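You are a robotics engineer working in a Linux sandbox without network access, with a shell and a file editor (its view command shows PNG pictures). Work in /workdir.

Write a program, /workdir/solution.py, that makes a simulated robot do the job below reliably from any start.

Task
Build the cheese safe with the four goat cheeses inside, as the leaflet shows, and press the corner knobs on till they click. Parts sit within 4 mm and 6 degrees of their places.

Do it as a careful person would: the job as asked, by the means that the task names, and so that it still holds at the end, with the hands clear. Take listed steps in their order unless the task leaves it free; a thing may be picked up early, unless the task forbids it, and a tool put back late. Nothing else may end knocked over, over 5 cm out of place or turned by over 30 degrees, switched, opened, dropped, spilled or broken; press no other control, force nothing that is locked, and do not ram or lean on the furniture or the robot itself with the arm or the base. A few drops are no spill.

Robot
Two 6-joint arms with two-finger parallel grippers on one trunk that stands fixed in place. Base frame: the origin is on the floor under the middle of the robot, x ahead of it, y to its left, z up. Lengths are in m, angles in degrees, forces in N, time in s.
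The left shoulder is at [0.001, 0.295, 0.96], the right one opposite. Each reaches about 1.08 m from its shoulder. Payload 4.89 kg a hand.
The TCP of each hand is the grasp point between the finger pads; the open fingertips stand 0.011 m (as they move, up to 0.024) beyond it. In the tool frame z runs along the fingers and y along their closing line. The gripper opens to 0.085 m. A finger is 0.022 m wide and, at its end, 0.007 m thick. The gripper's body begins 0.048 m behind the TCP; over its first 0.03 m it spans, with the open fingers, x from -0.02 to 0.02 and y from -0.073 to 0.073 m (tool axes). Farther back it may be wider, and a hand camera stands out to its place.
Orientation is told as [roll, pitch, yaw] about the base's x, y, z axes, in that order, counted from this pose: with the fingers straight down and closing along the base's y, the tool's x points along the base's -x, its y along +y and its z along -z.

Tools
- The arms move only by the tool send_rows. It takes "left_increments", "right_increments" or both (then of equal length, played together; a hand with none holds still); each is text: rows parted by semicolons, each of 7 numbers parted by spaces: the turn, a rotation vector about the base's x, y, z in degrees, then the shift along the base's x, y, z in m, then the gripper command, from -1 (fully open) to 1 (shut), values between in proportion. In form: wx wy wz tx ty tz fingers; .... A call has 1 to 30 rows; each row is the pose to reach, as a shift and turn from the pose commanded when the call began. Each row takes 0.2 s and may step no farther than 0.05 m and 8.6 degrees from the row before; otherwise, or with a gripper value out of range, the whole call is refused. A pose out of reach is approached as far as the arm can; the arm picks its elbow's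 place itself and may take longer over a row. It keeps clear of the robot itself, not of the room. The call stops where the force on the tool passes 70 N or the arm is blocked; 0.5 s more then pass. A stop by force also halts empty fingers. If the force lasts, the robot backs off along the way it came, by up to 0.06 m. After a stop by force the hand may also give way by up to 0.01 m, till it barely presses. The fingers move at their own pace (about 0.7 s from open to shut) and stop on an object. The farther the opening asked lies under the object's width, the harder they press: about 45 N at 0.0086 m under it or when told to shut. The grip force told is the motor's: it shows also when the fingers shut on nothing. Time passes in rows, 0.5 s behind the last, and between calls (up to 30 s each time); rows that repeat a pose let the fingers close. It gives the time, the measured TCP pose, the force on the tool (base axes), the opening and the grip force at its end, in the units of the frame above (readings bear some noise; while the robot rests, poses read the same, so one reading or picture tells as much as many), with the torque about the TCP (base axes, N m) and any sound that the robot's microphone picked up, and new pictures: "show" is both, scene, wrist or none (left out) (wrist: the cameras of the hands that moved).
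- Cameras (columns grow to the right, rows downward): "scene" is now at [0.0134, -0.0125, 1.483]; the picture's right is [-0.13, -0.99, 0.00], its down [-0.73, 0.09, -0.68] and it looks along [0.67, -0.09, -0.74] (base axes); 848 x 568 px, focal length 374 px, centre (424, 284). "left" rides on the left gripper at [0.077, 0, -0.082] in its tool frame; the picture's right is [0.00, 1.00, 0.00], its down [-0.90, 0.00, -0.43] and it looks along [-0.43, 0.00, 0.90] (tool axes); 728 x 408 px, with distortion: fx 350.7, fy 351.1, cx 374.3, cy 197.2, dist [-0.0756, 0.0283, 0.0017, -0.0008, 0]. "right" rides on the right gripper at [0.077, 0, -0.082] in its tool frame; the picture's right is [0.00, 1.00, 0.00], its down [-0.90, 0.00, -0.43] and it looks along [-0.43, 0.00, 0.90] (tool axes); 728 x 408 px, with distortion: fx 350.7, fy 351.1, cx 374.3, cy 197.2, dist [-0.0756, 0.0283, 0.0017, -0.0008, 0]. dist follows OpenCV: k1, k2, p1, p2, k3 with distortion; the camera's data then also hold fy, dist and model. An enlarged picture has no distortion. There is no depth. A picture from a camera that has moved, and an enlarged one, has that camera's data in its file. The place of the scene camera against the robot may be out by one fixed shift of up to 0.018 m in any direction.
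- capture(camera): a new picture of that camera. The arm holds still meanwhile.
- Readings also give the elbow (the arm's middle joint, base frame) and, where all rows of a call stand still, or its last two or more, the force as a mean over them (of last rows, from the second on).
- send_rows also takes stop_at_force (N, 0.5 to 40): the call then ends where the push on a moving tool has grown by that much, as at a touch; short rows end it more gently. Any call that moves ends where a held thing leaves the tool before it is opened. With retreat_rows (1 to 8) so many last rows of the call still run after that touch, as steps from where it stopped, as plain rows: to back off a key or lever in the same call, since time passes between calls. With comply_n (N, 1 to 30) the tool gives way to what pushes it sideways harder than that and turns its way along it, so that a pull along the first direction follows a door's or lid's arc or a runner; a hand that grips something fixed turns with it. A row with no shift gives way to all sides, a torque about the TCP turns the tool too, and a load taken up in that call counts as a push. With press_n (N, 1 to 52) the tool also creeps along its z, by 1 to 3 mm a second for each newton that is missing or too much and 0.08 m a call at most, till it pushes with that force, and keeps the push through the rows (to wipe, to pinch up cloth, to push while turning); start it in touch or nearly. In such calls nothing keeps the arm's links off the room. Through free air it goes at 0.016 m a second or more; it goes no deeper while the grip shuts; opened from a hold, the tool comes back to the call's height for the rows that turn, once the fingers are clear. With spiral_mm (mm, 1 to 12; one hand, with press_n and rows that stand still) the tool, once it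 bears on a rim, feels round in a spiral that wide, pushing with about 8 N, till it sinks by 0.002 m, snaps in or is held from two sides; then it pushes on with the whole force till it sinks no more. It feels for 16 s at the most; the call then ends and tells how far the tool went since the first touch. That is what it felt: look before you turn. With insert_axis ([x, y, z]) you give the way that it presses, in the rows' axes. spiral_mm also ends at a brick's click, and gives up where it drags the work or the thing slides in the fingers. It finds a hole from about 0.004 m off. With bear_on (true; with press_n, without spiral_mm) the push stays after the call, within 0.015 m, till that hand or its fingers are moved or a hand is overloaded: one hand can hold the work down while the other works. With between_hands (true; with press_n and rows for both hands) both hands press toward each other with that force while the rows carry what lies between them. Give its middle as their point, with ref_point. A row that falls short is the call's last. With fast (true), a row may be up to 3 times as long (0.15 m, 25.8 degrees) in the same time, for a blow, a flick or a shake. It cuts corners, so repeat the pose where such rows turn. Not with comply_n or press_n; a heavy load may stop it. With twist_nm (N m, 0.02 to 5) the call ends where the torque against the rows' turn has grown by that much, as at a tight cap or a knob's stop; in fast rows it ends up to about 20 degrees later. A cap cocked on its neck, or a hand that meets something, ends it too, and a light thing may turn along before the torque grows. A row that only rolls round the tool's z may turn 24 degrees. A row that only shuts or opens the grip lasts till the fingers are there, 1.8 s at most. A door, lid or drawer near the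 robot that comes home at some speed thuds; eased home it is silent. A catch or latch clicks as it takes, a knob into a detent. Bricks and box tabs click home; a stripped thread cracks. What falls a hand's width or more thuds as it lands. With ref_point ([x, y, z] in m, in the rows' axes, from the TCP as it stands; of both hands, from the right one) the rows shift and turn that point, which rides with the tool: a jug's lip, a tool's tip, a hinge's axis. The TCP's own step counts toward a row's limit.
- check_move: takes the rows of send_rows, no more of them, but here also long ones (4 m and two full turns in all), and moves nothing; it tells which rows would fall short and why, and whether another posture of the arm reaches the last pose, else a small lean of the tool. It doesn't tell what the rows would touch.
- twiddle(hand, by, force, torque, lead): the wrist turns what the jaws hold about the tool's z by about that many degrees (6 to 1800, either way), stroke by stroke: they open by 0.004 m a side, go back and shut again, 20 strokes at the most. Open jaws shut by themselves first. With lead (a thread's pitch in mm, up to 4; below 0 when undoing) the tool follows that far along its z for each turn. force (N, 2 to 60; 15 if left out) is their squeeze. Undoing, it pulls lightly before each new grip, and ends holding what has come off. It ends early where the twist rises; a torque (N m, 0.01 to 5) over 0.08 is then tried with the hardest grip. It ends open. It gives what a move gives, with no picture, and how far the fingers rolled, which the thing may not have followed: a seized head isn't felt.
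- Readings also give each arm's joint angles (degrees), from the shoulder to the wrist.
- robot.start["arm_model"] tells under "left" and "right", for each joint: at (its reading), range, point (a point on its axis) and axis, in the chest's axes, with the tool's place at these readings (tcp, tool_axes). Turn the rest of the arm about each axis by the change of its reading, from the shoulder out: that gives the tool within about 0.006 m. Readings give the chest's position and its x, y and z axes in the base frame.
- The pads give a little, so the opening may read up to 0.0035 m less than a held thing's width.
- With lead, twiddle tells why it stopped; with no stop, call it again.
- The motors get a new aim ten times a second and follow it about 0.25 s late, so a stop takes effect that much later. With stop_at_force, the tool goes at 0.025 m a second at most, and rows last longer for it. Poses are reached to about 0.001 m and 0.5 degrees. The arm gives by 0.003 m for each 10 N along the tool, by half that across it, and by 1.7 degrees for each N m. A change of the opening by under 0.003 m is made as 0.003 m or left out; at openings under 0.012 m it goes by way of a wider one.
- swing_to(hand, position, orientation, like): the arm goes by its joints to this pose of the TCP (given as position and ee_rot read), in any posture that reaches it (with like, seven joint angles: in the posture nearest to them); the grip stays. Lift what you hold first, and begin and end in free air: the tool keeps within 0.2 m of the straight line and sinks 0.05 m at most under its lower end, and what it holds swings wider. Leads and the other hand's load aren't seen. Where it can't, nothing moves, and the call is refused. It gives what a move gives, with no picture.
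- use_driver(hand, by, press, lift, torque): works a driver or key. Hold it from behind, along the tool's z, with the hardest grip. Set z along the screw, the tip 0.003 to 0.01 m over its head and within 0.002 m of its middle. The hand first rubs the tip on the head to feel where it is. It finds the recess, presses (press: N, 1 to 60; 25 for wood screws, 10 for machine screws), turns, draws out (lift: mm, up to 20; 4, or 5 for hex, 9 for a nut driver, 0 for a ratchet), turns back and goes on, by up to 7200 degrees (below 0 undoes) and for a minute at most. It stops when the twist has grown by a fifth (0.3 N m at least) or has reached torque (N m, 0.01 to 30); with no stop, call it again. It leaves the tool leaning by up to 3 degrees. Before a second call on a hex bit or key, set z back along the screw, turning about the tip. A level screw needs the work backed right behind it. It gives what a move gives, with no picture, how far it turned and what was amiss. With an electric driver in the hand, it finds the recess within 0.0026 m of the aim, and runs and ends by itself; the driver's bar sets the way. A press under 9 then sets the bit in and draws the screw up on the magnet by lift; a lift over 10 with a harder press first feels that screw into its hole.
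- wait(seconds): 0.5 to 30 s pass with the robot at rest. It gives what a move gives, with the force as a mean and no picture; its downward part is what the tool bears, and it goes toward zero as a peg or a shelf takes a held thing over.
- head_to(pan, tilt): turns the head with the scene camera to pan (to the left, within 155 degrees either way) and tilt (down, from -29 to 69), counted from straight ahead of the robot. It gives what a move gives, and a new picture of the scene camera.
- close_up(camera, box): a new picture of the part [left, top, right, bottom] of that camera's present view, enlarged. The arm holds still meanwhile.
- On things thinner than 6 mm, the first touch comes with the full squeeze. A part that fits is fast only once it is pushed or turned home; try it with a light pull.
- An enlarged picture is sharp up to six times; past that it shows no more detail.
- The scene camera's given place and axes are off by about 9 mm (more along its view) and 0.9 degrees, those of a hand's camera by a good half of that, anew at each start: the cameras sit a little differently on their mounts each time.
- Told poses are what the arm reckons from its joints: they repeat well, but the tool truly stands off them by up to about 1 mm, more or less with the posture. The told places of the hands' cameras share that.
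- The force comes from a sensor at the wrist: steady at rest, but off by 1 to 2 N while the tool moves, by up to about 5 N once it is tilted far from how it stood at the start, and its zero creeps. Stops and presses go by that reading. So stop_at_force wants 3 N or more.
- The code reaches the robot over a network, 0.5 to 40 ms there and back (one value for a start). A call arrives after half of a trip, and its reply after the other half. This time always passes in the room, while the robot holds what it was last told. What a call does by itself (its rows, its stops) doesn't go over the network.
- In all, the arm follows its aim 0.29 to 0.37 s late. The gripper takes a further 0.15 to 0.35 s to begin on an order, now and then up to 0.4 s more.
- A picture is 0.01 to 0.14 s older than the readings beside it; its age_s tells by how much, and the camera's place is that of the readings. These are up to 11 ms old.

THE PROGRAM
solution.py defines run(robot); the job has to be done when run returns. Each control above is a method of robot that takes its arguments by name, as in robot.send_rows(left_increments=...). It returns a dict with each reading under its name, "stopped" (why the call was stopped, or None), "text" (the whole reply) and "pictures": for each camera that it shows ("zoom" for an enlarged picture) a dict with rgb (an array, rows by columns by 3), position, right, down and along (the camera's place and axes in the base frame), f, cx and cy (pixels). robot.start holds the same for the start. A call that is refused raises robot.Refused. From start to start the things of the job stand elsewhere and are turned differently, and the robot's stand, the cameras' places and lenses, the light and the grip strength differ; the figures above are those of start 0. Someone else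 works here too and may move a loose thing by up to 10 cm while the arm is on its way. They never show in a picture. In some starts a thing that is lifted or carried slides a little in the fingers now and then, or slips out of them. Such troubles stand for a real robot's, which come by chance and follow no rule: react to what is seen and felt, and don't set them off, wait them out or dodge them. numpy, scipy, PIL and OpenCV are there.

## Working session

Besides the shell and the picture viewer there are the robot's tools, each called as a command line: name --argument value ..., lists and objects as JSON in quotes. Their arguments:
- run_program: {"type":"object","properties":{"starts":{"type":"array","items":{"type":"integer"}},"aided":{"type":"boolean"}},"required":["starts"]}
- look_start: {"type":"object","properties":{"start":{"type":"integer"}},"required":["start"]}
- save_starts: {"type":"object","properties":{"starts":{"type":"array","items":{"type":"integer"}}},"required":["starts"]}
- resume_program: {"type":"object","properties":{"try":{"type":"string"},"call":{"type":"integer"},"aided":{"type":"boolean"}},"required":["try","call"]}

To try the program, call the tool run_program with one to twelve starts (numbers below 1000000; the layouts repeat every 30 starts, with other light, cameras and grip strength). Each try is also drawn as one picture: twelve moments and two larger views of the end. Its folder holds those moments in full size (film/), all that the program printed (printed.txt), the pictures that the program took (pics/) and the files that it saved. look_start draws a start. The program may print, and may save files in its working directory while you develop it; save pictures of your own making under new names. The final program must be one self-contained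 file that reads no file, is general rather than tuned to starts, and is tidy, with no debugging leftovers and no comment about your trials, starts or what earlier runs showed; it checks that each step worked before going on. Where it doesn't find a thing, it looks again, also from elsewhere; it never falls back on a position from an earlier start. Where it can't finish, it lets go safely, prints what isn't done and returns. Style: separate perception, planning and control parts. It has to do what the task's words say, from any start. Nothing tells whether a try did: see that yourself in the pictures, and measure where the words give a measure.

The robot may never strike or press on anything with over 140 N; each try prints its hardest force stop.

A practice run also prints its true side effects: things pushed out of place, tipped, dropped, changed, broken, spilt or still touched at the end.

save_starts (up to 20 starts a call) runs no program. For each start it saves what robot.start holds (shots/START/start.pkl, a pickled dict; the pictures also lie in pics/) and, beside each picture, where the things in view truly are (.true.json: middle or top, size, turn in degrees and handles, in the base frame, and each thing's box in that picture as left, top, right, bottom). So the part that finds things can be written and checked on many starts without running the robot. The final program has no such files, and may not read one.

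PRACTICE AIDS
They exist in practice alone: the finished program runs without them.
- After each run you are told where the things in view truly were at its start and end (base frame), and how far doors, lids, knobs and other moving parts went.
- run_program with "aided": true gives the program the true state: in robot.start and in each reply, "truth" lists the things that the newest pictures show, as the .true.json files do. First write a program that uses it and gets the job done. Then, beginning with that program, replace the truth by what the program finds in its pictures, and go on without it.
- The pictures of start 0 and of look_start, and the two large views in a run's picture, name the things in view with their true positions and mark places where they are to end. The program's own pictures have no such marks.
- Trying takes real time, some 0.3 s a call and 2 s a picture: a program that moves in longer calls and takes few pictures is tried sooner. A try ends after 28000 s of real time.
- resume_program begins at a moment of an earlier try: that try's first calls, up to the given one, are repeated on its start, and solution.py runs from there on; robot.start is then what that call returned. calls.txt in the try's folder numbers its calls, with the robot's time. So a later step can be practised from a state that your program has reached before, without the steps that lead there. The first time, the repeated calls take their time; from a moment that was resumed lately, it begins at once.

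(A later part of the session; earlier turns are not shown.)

```bash
cd /workdir; cat src/30_view.py src/35_find.py
```

```text
# ======================================================================================
# Perception
# ======================================================================================

class View:
    """A picture, its camera, and the hand that stood in front of the camera."""

    DIRECTIONS = 8
    UNSEEN = -10000  # the pixel of a point that isn't in front of the camera

    def __init__(self, picture, mount=np.eye(4), hand=()):
        self.rgb = np.asarray(picture["rgb"], np.float32)
        axes = np.column_stack([picture["right"], picture["down"], picture["along"]])
        self.told = frame(Rotation.from_matrix(axes).as_matrix(), picture["position"])
        self.mount = mount
        self.hand = list(hand)
        self.focal = np.array([picture["f"], picture.get("fy", picture["f"])])
        self.middle = np.array([picture["cx"], picture["cy"]]) - 0.5
        self.distortion = picture.get("dist")
        self.size = np.array(self.rgb.shape[1::-1])

    @property
    def pose(self):
        return self.told @ self.mount

    def pixels(self, local):
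        """The pixels of points in the camera's frame."""
        depth = np.maximum(local[..., 2], 1e-3)
        x, y = (local[..., 0] / depth).clip(-2, 2), (local[..., 1] / depth).clip(-2, 2)
        if self.distortion is not None:
            k1, k2, p1, p2, k3 = self.distortion
            r2 = x * x + y * y
            scale = 1 + r2 * (k1 + r2 * (k2 + r2 * k3))
            x, y = (x * scale + 2 * p1 * x * y + p2 * (r2 + 2 * x * x),
                    y * scale + p1 * (r2 + 2 * y * y) + 2 * p2 * x * y)
        pixels = np.stack([x, y], axis=-1) * self.focal + self.middle
        return np.where(local[..., 2:] > 0.01, pixels, self.UNSEEN)

    def project(self, points):
        return self.pixels(apply(inverse(self.pose), points))

    def contains(self, pixels, border=3):
        return ((pixels >= border) & (pixels <= self.size - 1 - border)).all(axis=-1)

    def hidden(self, points, bodies):
        """Whether the hand or one of the bodies, (shape, pose) pairs, hides each point."""
        hidden = np.zeros(len(points), bool)
        eye = self.pose[:3, 3]
        sights = unit(points - eye)
        for shape, pose in [*self.hand, *bodies]:
            toward = apply(pose, shape.centre) - eye
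            if (toward @ toward - (sights @ toward) ** 2).min(initial=1) < (shape.radius + 0.001) ** 2:
                back = inverse(pose)
                hidden |= shape.hides(apply(back, points), apply(back, eye), -0.001)
        return hidden

    def channels(self):
        """Brightness and two colour differences, each scaled so that its grain has a slope of about 1."""
        red, green, blue = np.moveaxis(self.rgb, -1, 0)
        channels = np.dstack([(red + green + blue) / 3, red - green, green - blue])
        slopes = np.gradient(cv2.GaussianBlur(channels, (0, 0), 0.5, sigmaY=1.2), axis=1)[::3, ::3]
        grain = np.percentile(np.abs(slopes), 35, axis=(0, 1)) / 0.454
        return channels / np.maximum(grain, 0.3).astype(np.float32)

    def edge_maps(self):
        """For each direction, how clearly an edge that faces this way passes near each pixel."""
        down, across = np.gradient(cv2.GaussianBlur(self.channels, (0, 0), 0.8), axis=(0, 1))
        slopes = ((across + 1j * down) ** 2).sum(axis=2)
        doubled = np.exp(-2j * np.pi * np.arange(self.DIRECTIONS) / self.DIRECTIONS).astype(np.complex64)
        clear = clarity(np.sqrt(np.abs(slopes)))
        return np.array([cv2.blur(clear * (unit_slopes.real.clip(0) ** 2), (3, 3))
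                         for unit_slopes in doubled[:, None, None] * (slopes / (np.abs(slopes) + 1e-6))])

    def uncovered(self):
        """1 where the picture shows the room, 0 where it shows the hand."""
        mask = np.ones(self.rgb.shape[:2], np.float32)
        for shape, pose in self.hand:
            for solid in shape.solids:
                pixels = self.project(apply(pose, solid.corners)).round().astype(np.int32)
                if pixels.min() > self.UNSEEN:
                    cv2.fillConvexPoly(mask, cv2.convexHull(pixels), 0)
        return cv2.erode(mask, np.ones((7, 7)))

    def tones(self):
        """Lightness, yellowness and greenness. Their differences don't depend on exposure or colour cast."""
        red, green, blue = np.moveaxis(np.log(cv2.GaussianBlur(self.rgb, (0, 0), 0.8) + 12), -1, 0)
        return np.dstack([(red + green + blue) / 3, (red + green) / 2 - blue, green - red])

    def render(self, scenery):
        """For each pixel, which thing of the scenery it shows (-1 for none), and how far ahead that is."""
        grid = np.dstack(np.meshgrid(*(np.arange(0, length, 2) for length in self.size)))
        slopes = cv2.undistortPoints(((grid - self.middle) / self.focal).reshape(-1, 1, 2), np.eye(3),
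                                     np.array(self.distortion, float))
        rays = np.dstack([slopes.reshape(grid.shape), np.ones(grid.shape[:2])]).astype(np.float32)
        sights = unit(rays)
        things, depths = np.full(grid.shape[:2], -1), np.full(grid.shape[:2], np.inf)
        for index, (shape, pose) in enumerate(scenery):
            local = inverse(self.pose) @ pose
            for solid in shape.solids:
                toward = apply(local, solid.centre)
                near = toward @ toward - (sights @ toward) ** 2 < solid.radius ** 2
                normals = solid.planes[:, :3] @ local[:3, :3].T
                rates = rays[near] @ normals.T + 1e-9
                crossings = (normals @ local[:3, 3] - solid.planes[:, 3]) / rates
                enter = np.where(rates < 0, crossings, 0).max(axis=1, initial=0)
                leave = np.where(rates > 0, crossings, np.inf).min(axis=1, initial=np.inf)
                hit = (enter > 0) & (enter < np.minimum(leave, depths[near]))
                near[near] = hit
                things[near], depths[near] = index, enter[hit]
        return tuple(image.repeat(2, axis=0).repeat(2, axis=1)[:self.size[1], :self.size[0]]
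                     for image in (things, depths))

    def sample(self, image, points):
        return cv2.remap(image, self.project(points).astype(np.float32), None, cv2.INTER_LINEAR)

    def tones_at(self, points, bodies):
        """The tones of those points that the picture shows."""
        shown = self.contains(self.project(points)) & ~self.hidden(points, bodies)
        return self.sample(self.tones, points[None])[0, shown]


def clarity(slope):
    """From 0 for a slope that may be grain to 1 for a sharp edge."""
    return (slope > 5) * slope / (slope + 12)


class EdgeSamples:
    """Points on a shape's visible outline, and the picture's edges on a line across each."""

    STEP = 0.5

    def __init__(self, view, shape, pose, others, reach=None, count=400):
        self.view, self.pose = view, pose
        eye = apply(inverse(pose), view.pose[:3, 3])
        starts, ends = shape.outline(eye)
        from_px, to_px = view.project(apply(pose, starts)), view.project(apply(pose, ends))
        lengths = np.linalg.norm(to_px - from_px, axis=1) * view.contains(from_px) * view.contains(to_px)
        totals = np.cumsum(lengths)
        self.spacing = max(3.0, totals[-1] / count)
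        marks = np.arange(1.0, totals[-1], self.spacing)
        index = np.searchsorted(totals, marks)
        share = ((totals[index] - marks) / lengths[index])[:, None]
        self.points = ends[index] + share * (starts[index] - ends[index])
        if not len(marks):
            return
        shown = ~shape.hides(self.points, eye, 1e-4) & ~view.hidden(apply(pose, self.points), others)
        self.points = self.points[shown]
        along = unit(to_px - from_px)[index[shown]]
        self.normals = along[:, ::-1] * (1, -1)
        self.origins = view.project(apply(pose, self.points))
        if reach and shown.any():
            self.pixel = np.linalg.norm(self.points - eye, axis=1).mean() / view.focal[0]
            self._scan(along, min(60.0, reach / self.pixel + 2.0))

    def support(self, shifts):
        """How much of the outline lies near edges of the picture after each of these shifts."""
        pixels = self.view.project(apply(self.pose, self.points + shifts[:, None])).round().astype(int)
        columns, rows = np.moveaxis(pixels.clip(0, self.view.size - 1), -1, 0)
        angles = np.arctan2(self.normals[:, 1], self.normals[:, 0])
        directions = np.round(angles / np.pi * View.DIRECTIONS).astype(int) % View.DIRECTIONS
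        return self.spacing * self.view.edge_maps[directions, rows, columns].sum(axis=1)

    def _scan(self, along, span):
        """Finds the colour steps on each line: their offsets in pixels and their strengths."""
        steps = np.arange(-int(span / self.STEP) - 6, int(span / self.STEP) + 7) * self.STEP
        lines = self.origins[:, None] + steps[:, None] * self.normals[:, None]
        profile = np.mean([
            cv2.remap(self.view.channels, (lines + side * along[:, None]).astype(np.float32), None,
                      cv2.INTER_CUBIC, borderMode=cv2.BORDER_REPLICATE)
            for side in (-1.5, 0.0, 1.5)], axis=0)
        slope = ndimage.gaussian_filter1d(profile, 1.5, axis=1, order=1) / self.STEP
        slope = np.linalg.norm(slope, axis=2)[:, 5:-5]
        before, here, after = slope[:, :-2], slope[:, 1:-1], slope[:, 2:]
        peak = (here > before) & (here >= after)
        bend = np.minimum(before - 2 * here + after, -1e-6)
        self.offsets = steps[6:-6] + self.STEP * (0.5 * (before - after) / bend).clip(-1, 1)
        self.strengths = peak * clarity(here)

    def predicted(self, pose, camera=None):
        """Where the points fall on their lines for another pose of the shape or the camera."""
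        camera = self.view.pose if camera is None else camera
        pixels = self.view.pixels(apply(inverse(camera) @ pose, self.points))
        return np.einsum("ij,ij->i", pixels - self.origins, self.normals)

    def match(self, predicted, width):
        """The miss to the likeliest edge of each point, and how far that edge is trusted."""
        misses = self.offsets - predicted[:, None]
        likely = self.strengths * np.exp(-0.5 * (misses / width) ** 2)
        best = np.arange(len(misses)), likely.argmax(axis=1)
        return misses[best], likely[best]


def adjust(sample, place, spread, reaches):
    """Finds the parameters that bring outlines onto the pictures' edges.

    sample(parameters, reach) gives EdgeSamples, place(parameters, samples) their predicted offsets,
    and spread is each parameter's standard deviation about zero. Returns the parameters, and for
    each view the pixels of outline that lie on an edge and those that show at all.
    """
    spread = np.asarray(spread, float)
    free = np.flatnonzero(spread)
    values = np.zeros(len(spread))
    for reach in reaches:
        groups = [group for group in sample(values, reach) if len(group.points) > 4]
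        if not groups:
            return values, np.zeros(0), np.zeros(0)
        slopes = []
        for group in groups:
            base = place(values, group)
            slopes.append(np.column_stack([
                (place(values + 0.01 * spread * np.eye(len(spread))[k], group) - base) / 0.01
                for k in free]))
        for narrowing in (0.6, 0.6, 0.45, 0.45, 0.3, 0.3, 0.2, 0.2):
            normal, pull = np.eye(len(free)), -values[free] / spread[free]
            for group, slope in zip(groups, slopes):
                width = max(1.0, narrowing * reach / group.pixel)
                misses, trust = group.match(place(values, group), width)
                weights = trust / (4 * width ** 2)
                normal += slope.T @ (slope * weights[:, None])
                pull += slope.T @ (misses * weights)
            values[free] += np.linalg.solve(normal, pull) * spread[free]
    matched = []
    for group in groups:
        width = max(1.0, 0.0004 / group.pixel)
        misses, trust = group.match(place(values, group), width)
        matched.append(group.spacing * np.sum((np.abs(misses) < width) & (trust > 0.12)))
    return values, np.array(matched), np.array([group.spacing * len(group.points) for group in groups])


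@dataclass(eq=False)
class Fit:
    pose: np.ndarray
    matched: np.ndarray  # for each view, the pixels of outline that lie on edges
    shown: np.ndarray    # and all that it shows

    @property
    def length(self):
        return self.shown.sum()

    @property
    def quality(self):
        return self.matched.sum() / max(self.length, 1)

    @property
    def convincing(self):
        return self.quality > 0.6 and self.length > 40

    @property
    def evidence(self):
        return self.length * (self.quality - 0.55)

    def witnesses(self, length):
        """How many views show at least that much of the outline, and bear it out."""
        return np.sum((self.shown > length) & (self.matched > 0.55 * self.shown))


def best_of(fits):
    return max(fits, key=lambda fit: fit.evidence)


def snap(shape, guesses, views, others, span=0.016, pitch=0.002):
    """The level shift of one of the guessed poses that puts most of the outline near edges."""
    offsets = np.arange(-span, span + pitch / 2, pitch)
    shifts = np.array(list(itertools.product(offsets, offsets, (0.0,))))
    scores = np.zeros((len(guesses), len(shifts)))
    for guess, score in zip(guesses, scores):
        groups = [EdgeSamples(view, shape, guess, others, count=120) for view in views]
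        groups = [group for group in groups if len(group.points)]
        score += sum(group.support(shifts) for group in groups)
        score /= 20 + sum(group.spacing * len(group.points) for group in groups)
    guess, index = np.unravel_index(scores.argmax(), scores.shape)
    return guesses[guess] @ shift(shifts[index])


def fit_shape(shape, guess, views, spread, others=(), axes=None, reaches=(0.005, 0.002, 0.001)):
    """Refines a pose. spread holds its three shifts and three turns about axes (or its own)."""
    axes = guess if axes is None else axes
    relative = inverse(axes) @ guess

    def posed(values):
        return axes @ shift(values[:3]) @ turn(values[3:]) @ relative

    values, *support = adjust(
        lambda values, reach: [EdgeSamples(view, shape, posed(values), others, reach) for view in views],
        lambda values, group: group.predicted(posed(values)), spread, reaches)
    return Fit(posed(values), *support)


def align(view, sights):
    """Takes out a view's own small turn, by known things: (shape, pose, the bodies around it)."""
    values = adjust(
        lambda values, reach: [EdgeSamples(view, *sight, reach, count=100) for sight in sights],
        lambda values, group: group.predicted(group.pose, view.pose @ turn(values)), (0.25, 0.25, 0.25),
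        (0.002,))[0]
    view.mount = view.mount @ turn(values)


def fit_mount(shape, guess, views, doubt):
    """Corrects the views' mount, whose place is off by about doubt, by a shape that stands still."""
    mount = views[0].mount

    def posed(values):
        return guess @ shift(values[:3]) @ turn(values[3:6])

    def mounted(values):
        return mount @ shift(values[6:9]) @ turn(values[9:])

    def sample(values, reach):
        for view in views:
            view.mount = mounted(values)
        return [EdgeSamples(view, shape, posed(values), (), reach) for view in views]

    values, *support = adjust(
        sample, lambda values, group: group.predicted(posed(values), group.view.told @ mounted(values)),
        (0.01, 0.01, 0.01, 0.2, 0.2, 2.0, doubt, doubt, doubt, 0.7, 0.7, 0.7), (0.02, 0.012, 0.005, 0.002, 0.001))
    for view in views:
        view.mount = mounted(values)
    return Fit(posed(values), *support)


def fit_pads(views):
    """Where the open pads seem to be, in the tool's frame, in views of the hand's camera."""
    views = [copy.copy(view) for view in views]
    for view in views:
        (_, tool), = view.hand
        view.told, view.hand = inverse(tool) @ view.told, []
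    pads = open_pads()
    starts = itertools.product((-0.0015, 0.0015), (-0.001, 0.001), np.arange(-0.013, 0.014, 0.002))
    rough = best_of(fit_shape(pads, shift(start), views[:1], (0.001, 0.001, 0.001, 0, 0, 0), reaches=(0.002, 0.001))
                    for start in starts)
    return fit_shape(pads, rough.pose, views, (0.001, 0.001, 0.001, 0, 0, 0), reaches=(0.001, 0.0005))


def calibrate(shape, guess, views):
    """Sets the true mount of the hand's camera in its views, and fits the shape that they show.

    The shape tells how the camera is turned; the pads tell better where it sits.
    """
    fit = fit_mount(shape, guess, views, 0.006)
    pads = fit_pads(views)
    note("pads", pads.pose[:3, 3], pads.quality)
    if pads.quality < 0.3:
        return fit
    for view in views:
        (_, tool), = view.hand
        view.mount = inverse(view.told) @ tool @ inverse(pads.pose) @ inverse(tool) @ view.pose
    return fit_mount(shape, fit.pose, views, 0.0002)
@dataclass
class Area:
    """A level rectangle to search in: its frame, its ranges along that frame's x and y, and a grid."""

    pose: np.ndarray
    xs: tuple
    ys: tuple
    pitch: float = 0.003

    def grid(self, height=0.0, rim=0):
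        """The grid's points in the base frame, with rim more of them on each side."""
        xs, ys = (low + self.pitch * np.arange(-rim, round((high - low) / self.pitch) + 1 + rim)
                  for low, high in (self.xs, self.ys))
        x, y = np.meshgrid(xs, ys)
        return apply(self.pose, np.dstack([x, y, np.full_like(x, height)]))


def rim_points(solid, count=20):
    """Points round the solid as seen from above, and the outward direction at each."""
    flat = np.unique(solid.corners[:, :2].round(6), axis=0)
    ring = flat[ConvexHull(flat).vertices]
    sides = np.roll(ring, -1, axis=0) - ring
    ends = np.cumsum(np.linalg.norm(sides, axis=1))
    marks = (np.arange(count) + 0.5) * ends[-1] / count
    index = np.searchsorted(ends, marks)
    along = unit(sides[index])
    return ring[index] + sides[index] - (ends[index] - marks)[:, None] * along, along[:, ::-1] * (1, -1)


def contrasts(kind, views, area, yaws):
    """For each turn and each place of the area's grid, how far it stands out the way this kind of part does."""
    rim = int((1.5 * kind.half_width + 0.03) / area.pitch)
    rows, columns = area.grid().shape[:2]
    scores = np.zeros((len(yaws), rows, columns), np.float32)
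    for solid, height, tone in kind.contrasts:
        points, outward = rim_points(solid)
        pairs = np.stack([points - 0.8 * area.pitch * outward, points + 2 * area.pitch * outward], axis=1)
        total, weight = np.zeros_like(scores), np.full_like(scores, 0.25 * len(points))
        grid = area.grid(height, rim)
        for view in views:
            seen = view.sample(view.uncovered, grid)
            layer = view.sample(view.tones, grid) @ np.float32(np.divide(tone, np.dot(tone, tone)))
            for index, yaw in enumerate(yaws):
                for pair in np.round(pairs @ turn(yaw * Z)[:2, :2].T / area.pitch).astype(int) + rim:
                    inside, outside = (np.s_[y:y + rows, x:x + columns] for x, y in pair)
                    valid = seen[inside] * seen[outside]
                    total[index] += valid * np.clip(layer[inside] - layer[outside], -0.5, 1)
                    weight[index] += valid
        scores += total / weight / len(kind.contrasts)
    return scores


def spot(kind, views, area, count):
    """The places in the area that look most like this kind of part, as (contrast, rough pose)."""
    period = min(kind.lookalike or kind.symmetry, 180)
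    yaws = np.arange(0, period, 6 if kind.half_width > 0.03 else 30) if period else (0,)
    scores, cells = contrasts(kind, views, area, yaws), area.grid()
    best, best_yaw = scores.max(axis=0), np.take(yaws, scores.argmax(axis=0))
    peaks = np.argwhere((best == ndimage.maximum_filter(best, 7)) & (best > 0.2))
    return [(best[peak], frame(area.pose[:3, :3], cells[peak]) @ turn(best_yaw[peak] * Z))
            for peak in sorted(map(tuple, peaks), key=lambda peak: -best[peak])[:count]]


def measure(kind, guess, views, others, doubt):
    """The fit of a part that stands level, about that far from the guess."""
    swing = min(8, np.degrees(doubt / kind.half_width)) if kind.symmetry else 0
    reaches = [reach for reach in (0.012, 0.006, 0.003, 0.0015, 0.001) if reach <= 2 * doubt]
    return fit_shape(kind.shape, guess, views, (doubt, doubt, 0.0005, 0, 0, swing), others, reaches=reaches)


def label_evidence(pose, views, others):
    """Above 0 if the views show the front panel's label where this pose has it, below 0 if they show none."""
    label, rail = (apply(pose, [(side * x, -0.004, z) for side in (-1, 1) for x in xs for z in (0.1095, 0.1125)])
                   for xs in (np.linspace(0.002, 0.028, 7), np.linspace(0.037, 0.053, 5)))
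    total = 0.0
    for view in views:
        frontal = unit(label.mean(axis=0) - view.pose[:3, 3]) @ pose[:3, 1]
        tones = [view.tones_at(points, others) for points in (label, rail)]
        if frontal > 0.25 and min(map(len, tones)) > 6:
            paler = np.median(tones[0][:, 2]) - np.median(tones[1][:, 2])
            total += frontal * (np.clip(paler / -REDDER[2], 0, 1) - 0.5)
    return total


def measure_surely(kind, guess, views, others):
    """Measures a part, and tries the shifts and turns after which it looks much the same."""
    fit = measure(kind, guess, views, others, 0.002)
    fit = best_of([fit, *(measure(kind, fit.pose @ shift(echo), views, others, 0.002) for echo in kind.echoes)])
    turns = np.arange(kind.lookalike, kind.symmetry, kind.lookalike) if kind.lookalike else ()
    fits = [fit, *(measure(kind, fit.pose @ turn(angle * Z), views, others, 0.001) for angle in turns)]
    note("facings", kind.name, [round(fit.evidence) for fit in fits], kind is FRONT and [round(label_evidence(fit.pose, views, others), 2) for fit in fits])
    return max(fits, key=lambda fit: label_evidence(fit.pose, views, others)) if kind is FRONT else best_of(fits)


def taken(point, bodies):
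    return any(shape.gap(apply(inverse(pose), point)) < 0.009 for shape, pose in bodies)


def overlaps(kind, pose, bodies):
    points = apply(pose, kind.body.skin)
    return any(shape.gap(apply(inverse(other), points)).min() < -0.0025 for shape, other in bodies
               if distance(pose @ shift(kind.body.centre), other @ shift(shape.centre)) < kind.body.radius + shape.radius)


def find(kind, count, views, area, others, witnesses):
    """The fits of up to count parts of a kind in the area, each borne out by that many views."""
    others, found = list(others), []
    turns = np.arange(-2, 3) * (3 if kind.half_width > 0.03 else 15) if kind.symmetry else (0,)
    guesses = (guess for _, guess in spot(kind, views, area, 300) if not taken(apply(guess, kind.body.centre), others))
    guesses, tried = itertools.islice(guesses, 8 + 4 * count), []

    def likely(fit):
        return (fit.length > 3000 * kind.shape.radius and fit.quality > 0.4 and not overlaps(kind, fit.pose, others)
                and contrasts(kind, views, Area(fit.pose, (0, 0), (0, 0)), (0,)).item() > 0.1)

    while len(found) < count:
        tried = [measure(kind, fit.pose, views, others, 0.002) for fit in tried if likely(fit)]
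        for guess in guesses:
            snapped = snap(kind.shape, [guess @ turn(angle * Z) for angle in turns], views, others)
            tried.append(measure(kind, snapped, views, others, 0.002))
            if tried[-1].quality > 0.7 and likely(tried[-1]):
                break
        best = max(filter(likely, tried), key=lambda fit: fit.quality, default=None)
        tried = [fit for fit in tried if fit is not best]
        best = best and measure_surely(kind, best.pose, views, others)
        if best is None or not best.convincing:
            break
        note("found", kind.name, len(tried), best.quality, best.length, best.witnesses(2000 * kind.shape.radius))
        if best.witnesses(2000 * kind.shape.radius) >= witnesses:
            found.append(best)
            others.append((kind.body, best.pose))
    return found


def find_floor(view):
    """The pose of the safe's floor in a picture of the whole table, or None."""
    fits = []
    for height in np.arange(0.55, 0.96, 0.05):
        area = Area(shift(height * Z), (0.3, 1.2), (-0.8, 0.8), 0.007)
        for contrast, guess in spot(FLOOR, [view], area, 2):
            fit = fit_shape(FLOOR.shape, guess, [view], (0.03, 0.03, 0.03, 0, 0, 5), reaches=(0.012, 0.006, 0.003))
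            if contrast > 0.45 and fit.quality > 0.7:
                fits.append((contrast + fit.quality, fit.pose))
    return max(fits, key=lambda pair: pair[0])[1] if fits else None


def find_board(views, middle):
    """The grey board, whose edges run along the axes of a pose on it.

    Its x runs along its length, and its front, at -y, is the long side toward the robot.
    """
    boards = []
    for angle in (0, 90, 180, 270):
        pose = middle @ turn(angle * Z)
        if pose[:2, 1] @ pose[:2, 3] < 0:
            continue
        grid = Area(pose, (-0.3, 0.3), (-0.32, 0.32), 0.004).grid()
        seen = [view.sample(view.uncovered, grid) for view in views]
        steps = [(layer[4:] - layer[:-4]) * mask[4:] * mask[:-4]
                 for layer, mask in zip((view.sample(view.tones[..., 1], grid) for view in views), seen)]
        rise = np.median(sum(steps) / (sum(mask[4:] * mask[:-4] for mask in seen) + 0.01), axis=1)
        across = apply(inverse(pose), grid[2:-2, 0])[:, 1]
        rise = ndimage.uniform_filter1d(rise, 3)
        front, back = np.argmax(-rise * (across < -0.06)), np.argmax(rise * (across > 0.06))
        boards.append((min(-rise[front], rise[back]), Area(pose, (-0.55, 0.55), (across[front], across[back]))))
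    note("board", [round(float(b[0]), 2) for b in boards])
    return max(boards, key=lambda pair: pair[0])[1]
```

```bash
cd /workdir; cat src/36_stray.py src/38_world.py
```

```text
class Palette:
    """The tones in which each sort of thing shows, learnt from views of known scenery.

    Scenery is a list of (sort, shape, pose); what lies outside it is of the sort None.
    """

    LOW, PITCH, BINS = (2.4, -0.7, -1.3), (0.1, 0.04, 0.04), (34, 55, 50)

    def __init__(self, views, scenery):
        counts = collections.defaultdict(lambda: np.zeros(self.BINS, np.float32))
        for view in views:
            cells = self.cells(view)
            for sort, mask in self.masks(view, scenery)[0].items():
                inside = cv2.erode(mask, np.ones((3, 3))) * view.uncovered > 0
                np.add.at(counts[sort].reshape(-1), cells[inside], 1)
        self.chances = {sort: ndimage.gaussian_filter(count, (2, 1, 1)).ravel() / max(count.sum(), 1)
                        for sort, count in counts.items()}

    def cells(self, view):
        indices = np.moveaxis((view.tones - self.LOW) / self.PITCH, -1, 0).astype(int)
        return np.ravel_multi_index(indices, self.BINS, mode="clip")

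    @staticmethod
    def masks(view, scenery):
        """Where the view shows each sort of thing, and how far ahead."""
        things, depths = view.render([body for _, *body in scenery])
        sorts = [sort for sort, *_ in scenery] + [None]
        return {sort: np.array([other == sort for other in sorts], np.uint8)[things] for sort in set(sorts)}, depths

    def evidence(self, kind, view, scenery):
        """For each pixel, from -1 to 1, how much better a part of this kind explains it than the scenery does."""
        cells, (masks, depths) = self.cells(view), self.masks(view, scenery)
        expected = np.max([self.chances[sort][cells] * cv2.dilate(mask, np.ones((5, 5)))
                           for sort, mask in masks.items() if sort in self.chances], axis=0)
        odds = (self.chances[kind][cells] + 1e-5) / (expected + 1e-5)
        return np.tanh(np.log(odds) / 2) * view.uncovered, depths * view.uncovered.clip(1e-6)


class Volume:
    """For each cell of the room over an area, how much the views speak for a stray part of a kind there."""

    def __init__(self, kind, views, scenery, palette, area, heights):
        self.kind, self.pitch = kind, area.pitch
        self.origin = area.pose @ shift((area.xs[0], area.ys[0], heights[0]))
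        layers = np.arange(*heights, area.pitch)
        total = np.zeros((len(layers), *area.grid().shape[:2]), np.float32)
        count = np.ones_like(total)
        for view in views:
            maps = np.float32(np.dstack(palette.evidence(kind, view, scenery)).clip(max=9))
            for index, height in enumerate(layers):
                grid = area.grid(height)
                evidence, depth = np.moveaxis(view.sample(maps, grid), -1, 0)
                shown = (grid - view.pose[:3, 3]) @ view.pose[:3, 2] < depth * (depth > 0.01)
                total[index] += shown * np.where(evidence < 0, 1.5 * evidence, evidence)
                count[index] += shown
        self.cells = (total / count).T

    def scores(self, cells, rotations, middles):
        """The mean of the cells that the part fills in each pose, given in the volume's own frame."""
        points = rotations.as_matrix() @ (self.kind.shape.core - self.kind.shape.centre).T + middles[..., None]
        indices = np.moveaxis(points / self.pitch + 0.5, 1, 0).astype(int)
        inside = ((indices >= 0) & (indices < np.reshape(cells.shape, (3, 1, 1)))).all(axis=0)
        return np.where(inside, cells.ravel()[np.ravel_multi_index(indices, cells.shape, mode="clip")], -1).mean(axis=1)

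    def guesses(self, count):
        """Up to count rough poses in which the part fills the best cells, each at another place, the best first."""
        shape, generator = self.kind.shape, np.random.default_rng(0)
        sharp = ndimage.gaussian_filter(self.cells, 0.6)
        blurred = ndimage.gaussian_filter(ndimage.maximum_filter(sharp, 3), 1)
        seeds = np.argwhere(sharp > max(0.12, 0.4 * sharp.max())) * self.pitch
        if not len(seeds):
            return []
        rotations = Rotation.random(60000, generator)
        middles = (generator.choice(seeds, len(rotations))
                   - rotations.apply(generator.choice(shape.core, len(rotations)) - shape.centre))
        best = np.argsort(-self.scores(blurred, rotations, middles))[:400]
        rotations, middles = rotations[best], middles[best]
        for cells, stride in ((blurred, 0.008), (blurred, 0.004), (sharp, 0.003), (sharp, 0.0015)):
            scores = self.scores(cells, rotations, middles)
            for _ in range(50):
                nudges = generator.normal(0, stride, (2, *middles.shape)) * (generator.random((2, *middles.shape)) < 0.5)
                turned, moved = rotations * Rotation.from_rotvec(nudges[0] / shape.radius), middles + nudges[1]
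                new = self.scores(cells, turned, moved)
                better = new > scores
                rotations[better], middles[better], scores[better] = turned[better], moved[better], new[better]
        chosen = []
        for index in np.argsort(-scores):
            if scores[index] > 0.08 and all(np.linalg.norm(middles[index] - middles[other]) > 0.02 for other in chosen):
                chosen.append(index)
        note("guesses", self.kind.name, scores[chosen[:count]])
        return [self.origin @ frame(rotations[index].as_matrix(), middles[index]) @ shift(-shape.centre)
                for index in chosen[:count]]


def measure_freely(kind, guess, views, others, doubt):
    """The fit of a part that may lie any way up, about that far from the guess."""
    swing = np.degrees(doubt / kind.shape.radius)
    reaches = [reach for reach in (0.008, 0.005, 0.003, 0.0015, 0.001) if reach <= 2 * doubt]
    return fit_shape(kind.shape, guess, views, (doubt, doubt, doubt, swing, swing, swing if kind.symmetry else 0),
                     others, axes=guess @ shift(kind.shape.centre), reaches=reaches)


def measure_stray(kind, guess, views, others, origin):
    """Fits a stray part in each way that it may be turned. Of equal fits, that with its foot nearest the origin wins."""
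    fit = measure_freely(kind, guess, views, others, 0.004)
    for _ in range(2):
        fits = [fit, *(measure_freely(kind, fit.pose @ about(kind.shape.centre, flip), views, others, 0.003)
                       for flip in kind.flips)]
        fit = max(fits, key=lambda fit: fit.quality - 0.2 * distance(fit.pose, origin)
                  + 0.1 * (kind is FRONT and label_evidence(fit.pose, views, others)))
    return fit


@dataclass(eq=False)
class Part:
    kind: Kind
    pose: np.ndarray


@functools.lru_cache(maxsize=None)
def skeleton(posts, roofed):
    """The floor with the posts in the given slots, and perhaps the roof: what the safe is measured by."""
    pieces = [POST.shape.moved(POST.slots[slot]) for slot in posts]
    return sum(pieces + [ROOF.shape.moved(ROOF.slots[0])] * roofed, FLOOR.shape)


class World:
    """What is known of the table: the board, the safe so far, and the parts that are still loose."""

    BOARD_THICKNESS = 0.012
    STRAY = 0.12  # how far around its last place a thing is looked for

    def __init__(self, board):
        self.set_board(board)
        self.built = []   # (kind, slot) of each part in the safe
        self.loose = []
        self.stands = []  # a Part for each stand, of the kind that it is for

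    def set_board(self, board):
        """Takes the table as endless, and all behind the board as the leaflet's."""
        back = board.ys[1]
        table = block(1.5, 1.5, -0.1, -self.BOARD_THICKNESS)
        slab = box(board.xs, board.ys, (-0.1, 0))
        leaflet = Solid([(x, back + y, z) for x in (-0.6, 0.6)
                         for y, z in ((0, 0), (0.05, 0.28), (0.3, 0.28), (0.3, 0))])
        self.board, self.floor = board, board.pose.copy()
        self.surroundings = (Shape([table, slab, leaflet]), board.pose)

    def free_slots(self, kind):
        return [slot for slot in range(len(kind.slots)) if (kind, slot) not in self.built]

    def loose_parts(self, kind):
        return [part for part in self.loose if part.kind is kind]

    def missing(self, kind):
        return len(self.free_slots(kind)) - len(self.loose_parts(kind))

    def lose(self, part):
        self.loose = [other for other in self.loose if other is not part]

    def unknown(self):
        """The room over the board in which a missing part may stand, as a list of bodies."""
        heights = [kind.height for kind in LEAFLET_STEPS if self.missing(kind)]
        return [(Shape([box(self.board.xs, self.board.ys, (0, max(heights)))]), self.board.pose)] if heights else []

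    def levels(self, kind):
        """The heights over the board of the tops that a stray part may stand on."""
        tops = (FLOOR_TOP, RACK_TOP, ROOF_TOP - WALL_TOP) if self.free_slots(ROOF) else (ROOF_TOP,)
        return (0.0, -self.BOARD_THICKNESS, *(() if kind.stand else tops))

    def skeleton(self):
        return skeleton(tuple(sorted(slot for kind, slot in self.built if kind is POST)), (ROOF, 0) in self.built)

    def contents(self):
        """The bodies in the safe that don't belong to its skeleton."""
        return [(kind.body, self.floor @ kind.slots[slot]) for kind, slot in self.built
                if kind not in (POST, ROOF)]

    def around(self, without=None):
        """The bodies around the safe, save for one part and the stand that it is in."""
        stands = [stand for stand in self.stands if without is None or distance(stand.pose, without.pose) > 0.02]
        return ([(part.kind.body, part.pose) for part in self.loose if part is not without]
                + [(stand.kind.stand, stand.pose) for stand in stands])

    def bodies(self, without=None):
        """All bodies on the board, save for a loose part or a (kind, slot) in the safe."""
        built = [(kind.body, self.floor @ kind.slots[slot]) for kind, slot in self.built if (kind, slot) != without]
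        return [(FLOOR.body, self.floor), *built, *self.around(without if isinstance(without, Part) else None)]

    def align(self, views):
        sights = [(self.skeleton(), self.floor, [*self.contents(), *self.around()]),
                  *((part.kind.shape, part.pose, self.bodies(part)) for part in self.loose)]
        for view in views:
            align(view, sights)

    def find(self, kind, count, views, area, witnesses, without=None):
        others = [(shape, pose) for shape, pose in self.bodies(without) if shape is not kind.stand]
        return find(kind, count, views, area, others, witnesses)

    def search(self, kind, views, levels=(0.0,), witnesses=2):
        """Adds the loose parts of a kind that are still missing, standing at one of these heights."""
        front, back = self.board.ys
        for level in levels:
            area = Area(self.board.pose @ shift(level * Z), self.board.xs, (front - 0.04, back + 0.06))
            for fit in self.find(kind, self.missing(kind), views, area, witnesses) if self.missing(kind) else ():
                self.loose.append(Part(kind, fit.pose))
                if kind.stand and all(distance(fit.pose, stand.pose) > 0.02 for stand in self.stands):
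                    self.stands.append(Part(kind, fit.pose))

    def find_near(self, part, views):
        area = Area(part.pose, (-self.STRAY, self.STRAY), (-self.STRAY, self.STRAY))
        return self.find(part.kind, 1, views, area, 1, part)

    def measure_loose(self, part, views):
        """Fits a loose part anew, also round about in case it was moved. If it is gone, it counts as missing."""
        fit = measure_surely(part.kind, part.pose, views, self.bodies(part))
        if fit.quality < 0.8:
            fit = max([fit, *self.find_near(part, views)], key=lambda fit: fit.quality)
        if fit.convincing and (part.kind is not FRONT or abs(yaw_of(inverse(part.pose) @ fit.pose)) < 60):
            part.pose = fit.pose
        else:
            self.lose(part)
        return fit

    def notice_moves(self, views, without):
        """Follows those other loose parts that the views show elsewhere now; tells whether there were any."""
        moved = False
        for part in self.loose:
            if part is without or part.kind.stand:
                continue
            fit = measure(part.kind, part.pose, views, self.bodies(part), 0.002)
            if fit.length > 4000 * part.kind.shape.radius and fit.quality < 0.45:
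                found = self.find_near(part, views)
                note("gone", part.kind.name, fit.quality, fit.length, [fit.quality for fit in found])
                if found and found[0].quality > 0.75:
                    part.pose, moved = found[0].pose, True
        return moved

    def read_label(self, views):
        """Turns the loose front panel the way that its label shows; tells whether the views show that."""
        for part in self.loose_parts(FRONT):
            poses = part.pose, part.pose @ turn(180 * Z)
            evidence = [label_evidence(pose, views, self.bodies(part)) for pose in poses]
            note("label", evidence)
            part.pose = poses[np.argmax(evidence)]
            return max(evidence) > 0.05
        return False

    def take_stock(self, kind, floor, views):
        """Checks the slots of a kind against the views. A part that is off its place counts as loose."""
        spread = (0.003, 0.003, 0.0015, 0.5, 0.5, 2 * bool(kind.symmetry))
        for slot, seat in enumerate(kind.slots):
            filled = (kind, slot) in self.built
            if not filled and not self.missing(kind):
                continue
            fit = fit_shape(kind.shape, floor @ seat, views, spread, self.bodies((kind, slot)),
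                            reaches=(0.006, 0.003, 0.0015, 0.001))
            note("placed", kind.name, fit, floor @ seat, slot)
            if fit.length < 3000 * kind.shape.radius or 0.4 < fit.quality < 0.7:
                continue
            rotation, vector = difference(floor @ seat, fit.pose)
            sits = fit.convincing and np.linalg.norm(vector) < 0.003 and np.linalg.norm(rotation) < 4
            self.built = [entry for entry in self.built if entry != (kind, slot)]
            if sits and (filled or kind is not KNOB):
                self.built.append((kind, slot))
            elif fit.convincing:
                self.loose.append(Part(kind, levelled(fit.pose)))

    def measure_safe(self, views, taken_up=None, held=()):
        """Fits the safe, also round about in case it was moved.

        The pose's slight tilt is the wrist's, and holds for these views alone.
        """

        def fitted(guess, doubt, reaches):
            moved = guess @ inverse(self.floor)
            others = [*((shape, moved @ pose) for shape, pose in self.contents()),
                      *self.around(taken_up), *held]
            return fit_shape(self.skeleton(), guess, views, (doubt, doubt, 0.0007, 0.25, 0.25, 250 * doubt), others,
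                             reaches=reaches)

        fit = fitted(self.floor, 0.002, (0.004, 0.002, 0.001))
        if fit.quality < 0.7:
            kind, level = (FLOOR, 0) if self.free_slots(ROOF) else (ROOF, WALL_TOP)
            area = Area(self.floor @ shift(level * Z), (-self.STRAY, self.STRAY), (-self.STRAY, self.STRAY))
            for _, pose in spot(kind, views, area, 5):
                quarter = 90 * (yaw_of(inverse(self.floor) @ pose) > 45)
                found = fitted(pose @ shift(-level * Z) @ turn(-quarter * Z), 0.006, (0.012, 0.006, 0.003, 0.001))
                if found.length > 300 and found.quality > max(fit.quality + 0.1, 0.7):
                    fit = found
        if fit.convincing:
            self.floor = levelled(fit.pose)
            self.floor[2, 3] = self.board.pose[2, 3]
        return fit


def measure_held(kind, grip, tool, views, others):
    """Fits the part in the hand, which may have slid along the pads or turned between them."""
    guess = tool @ inverse(grip)
    upward = guess[:3, 2]
    closing = unit(np.cross(upward, np.cross(tool[:3, 1], upward)))
    pads = frame(np.column_stack([np.cross(closing, upward), closing, upward]), apply(guess, kind.hold.height * Z))
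    twist = 0.5 if kind.symmetry else 0

    def fitted(along, down, swing):
        slid = pads @ shift((along, 0, -down)) @ turn(swing * Y) @ inverse(pads)
        return fit_shape(kind.shape, slid @ guess, views, (0.0012, 0.0005, 0.0008, 0.25, 0.6, twist), others,
                         axes=slid @ pads, reaches=(0.003, 0.0015, 0.001, 0.0006))

    firm = fitted(0, 0, 0)
    if firm.quality > 0.87:
        return firm
    starts = [*itertools.product((0,), (0, 0.004, 0.008, 0.012), (-6, -3, 0, 3, 6)),
              *itertools.product((-0.013, -0.008, -0.004, 0.004, 0.008, 0.013), (0, 0.005), (0,))]
    slipped = max((fitted(*start) for start in starts), key=lambda fit: fit.quality)
    return slipped if slipped.quality > firm.quality + 0.06 else firm
```

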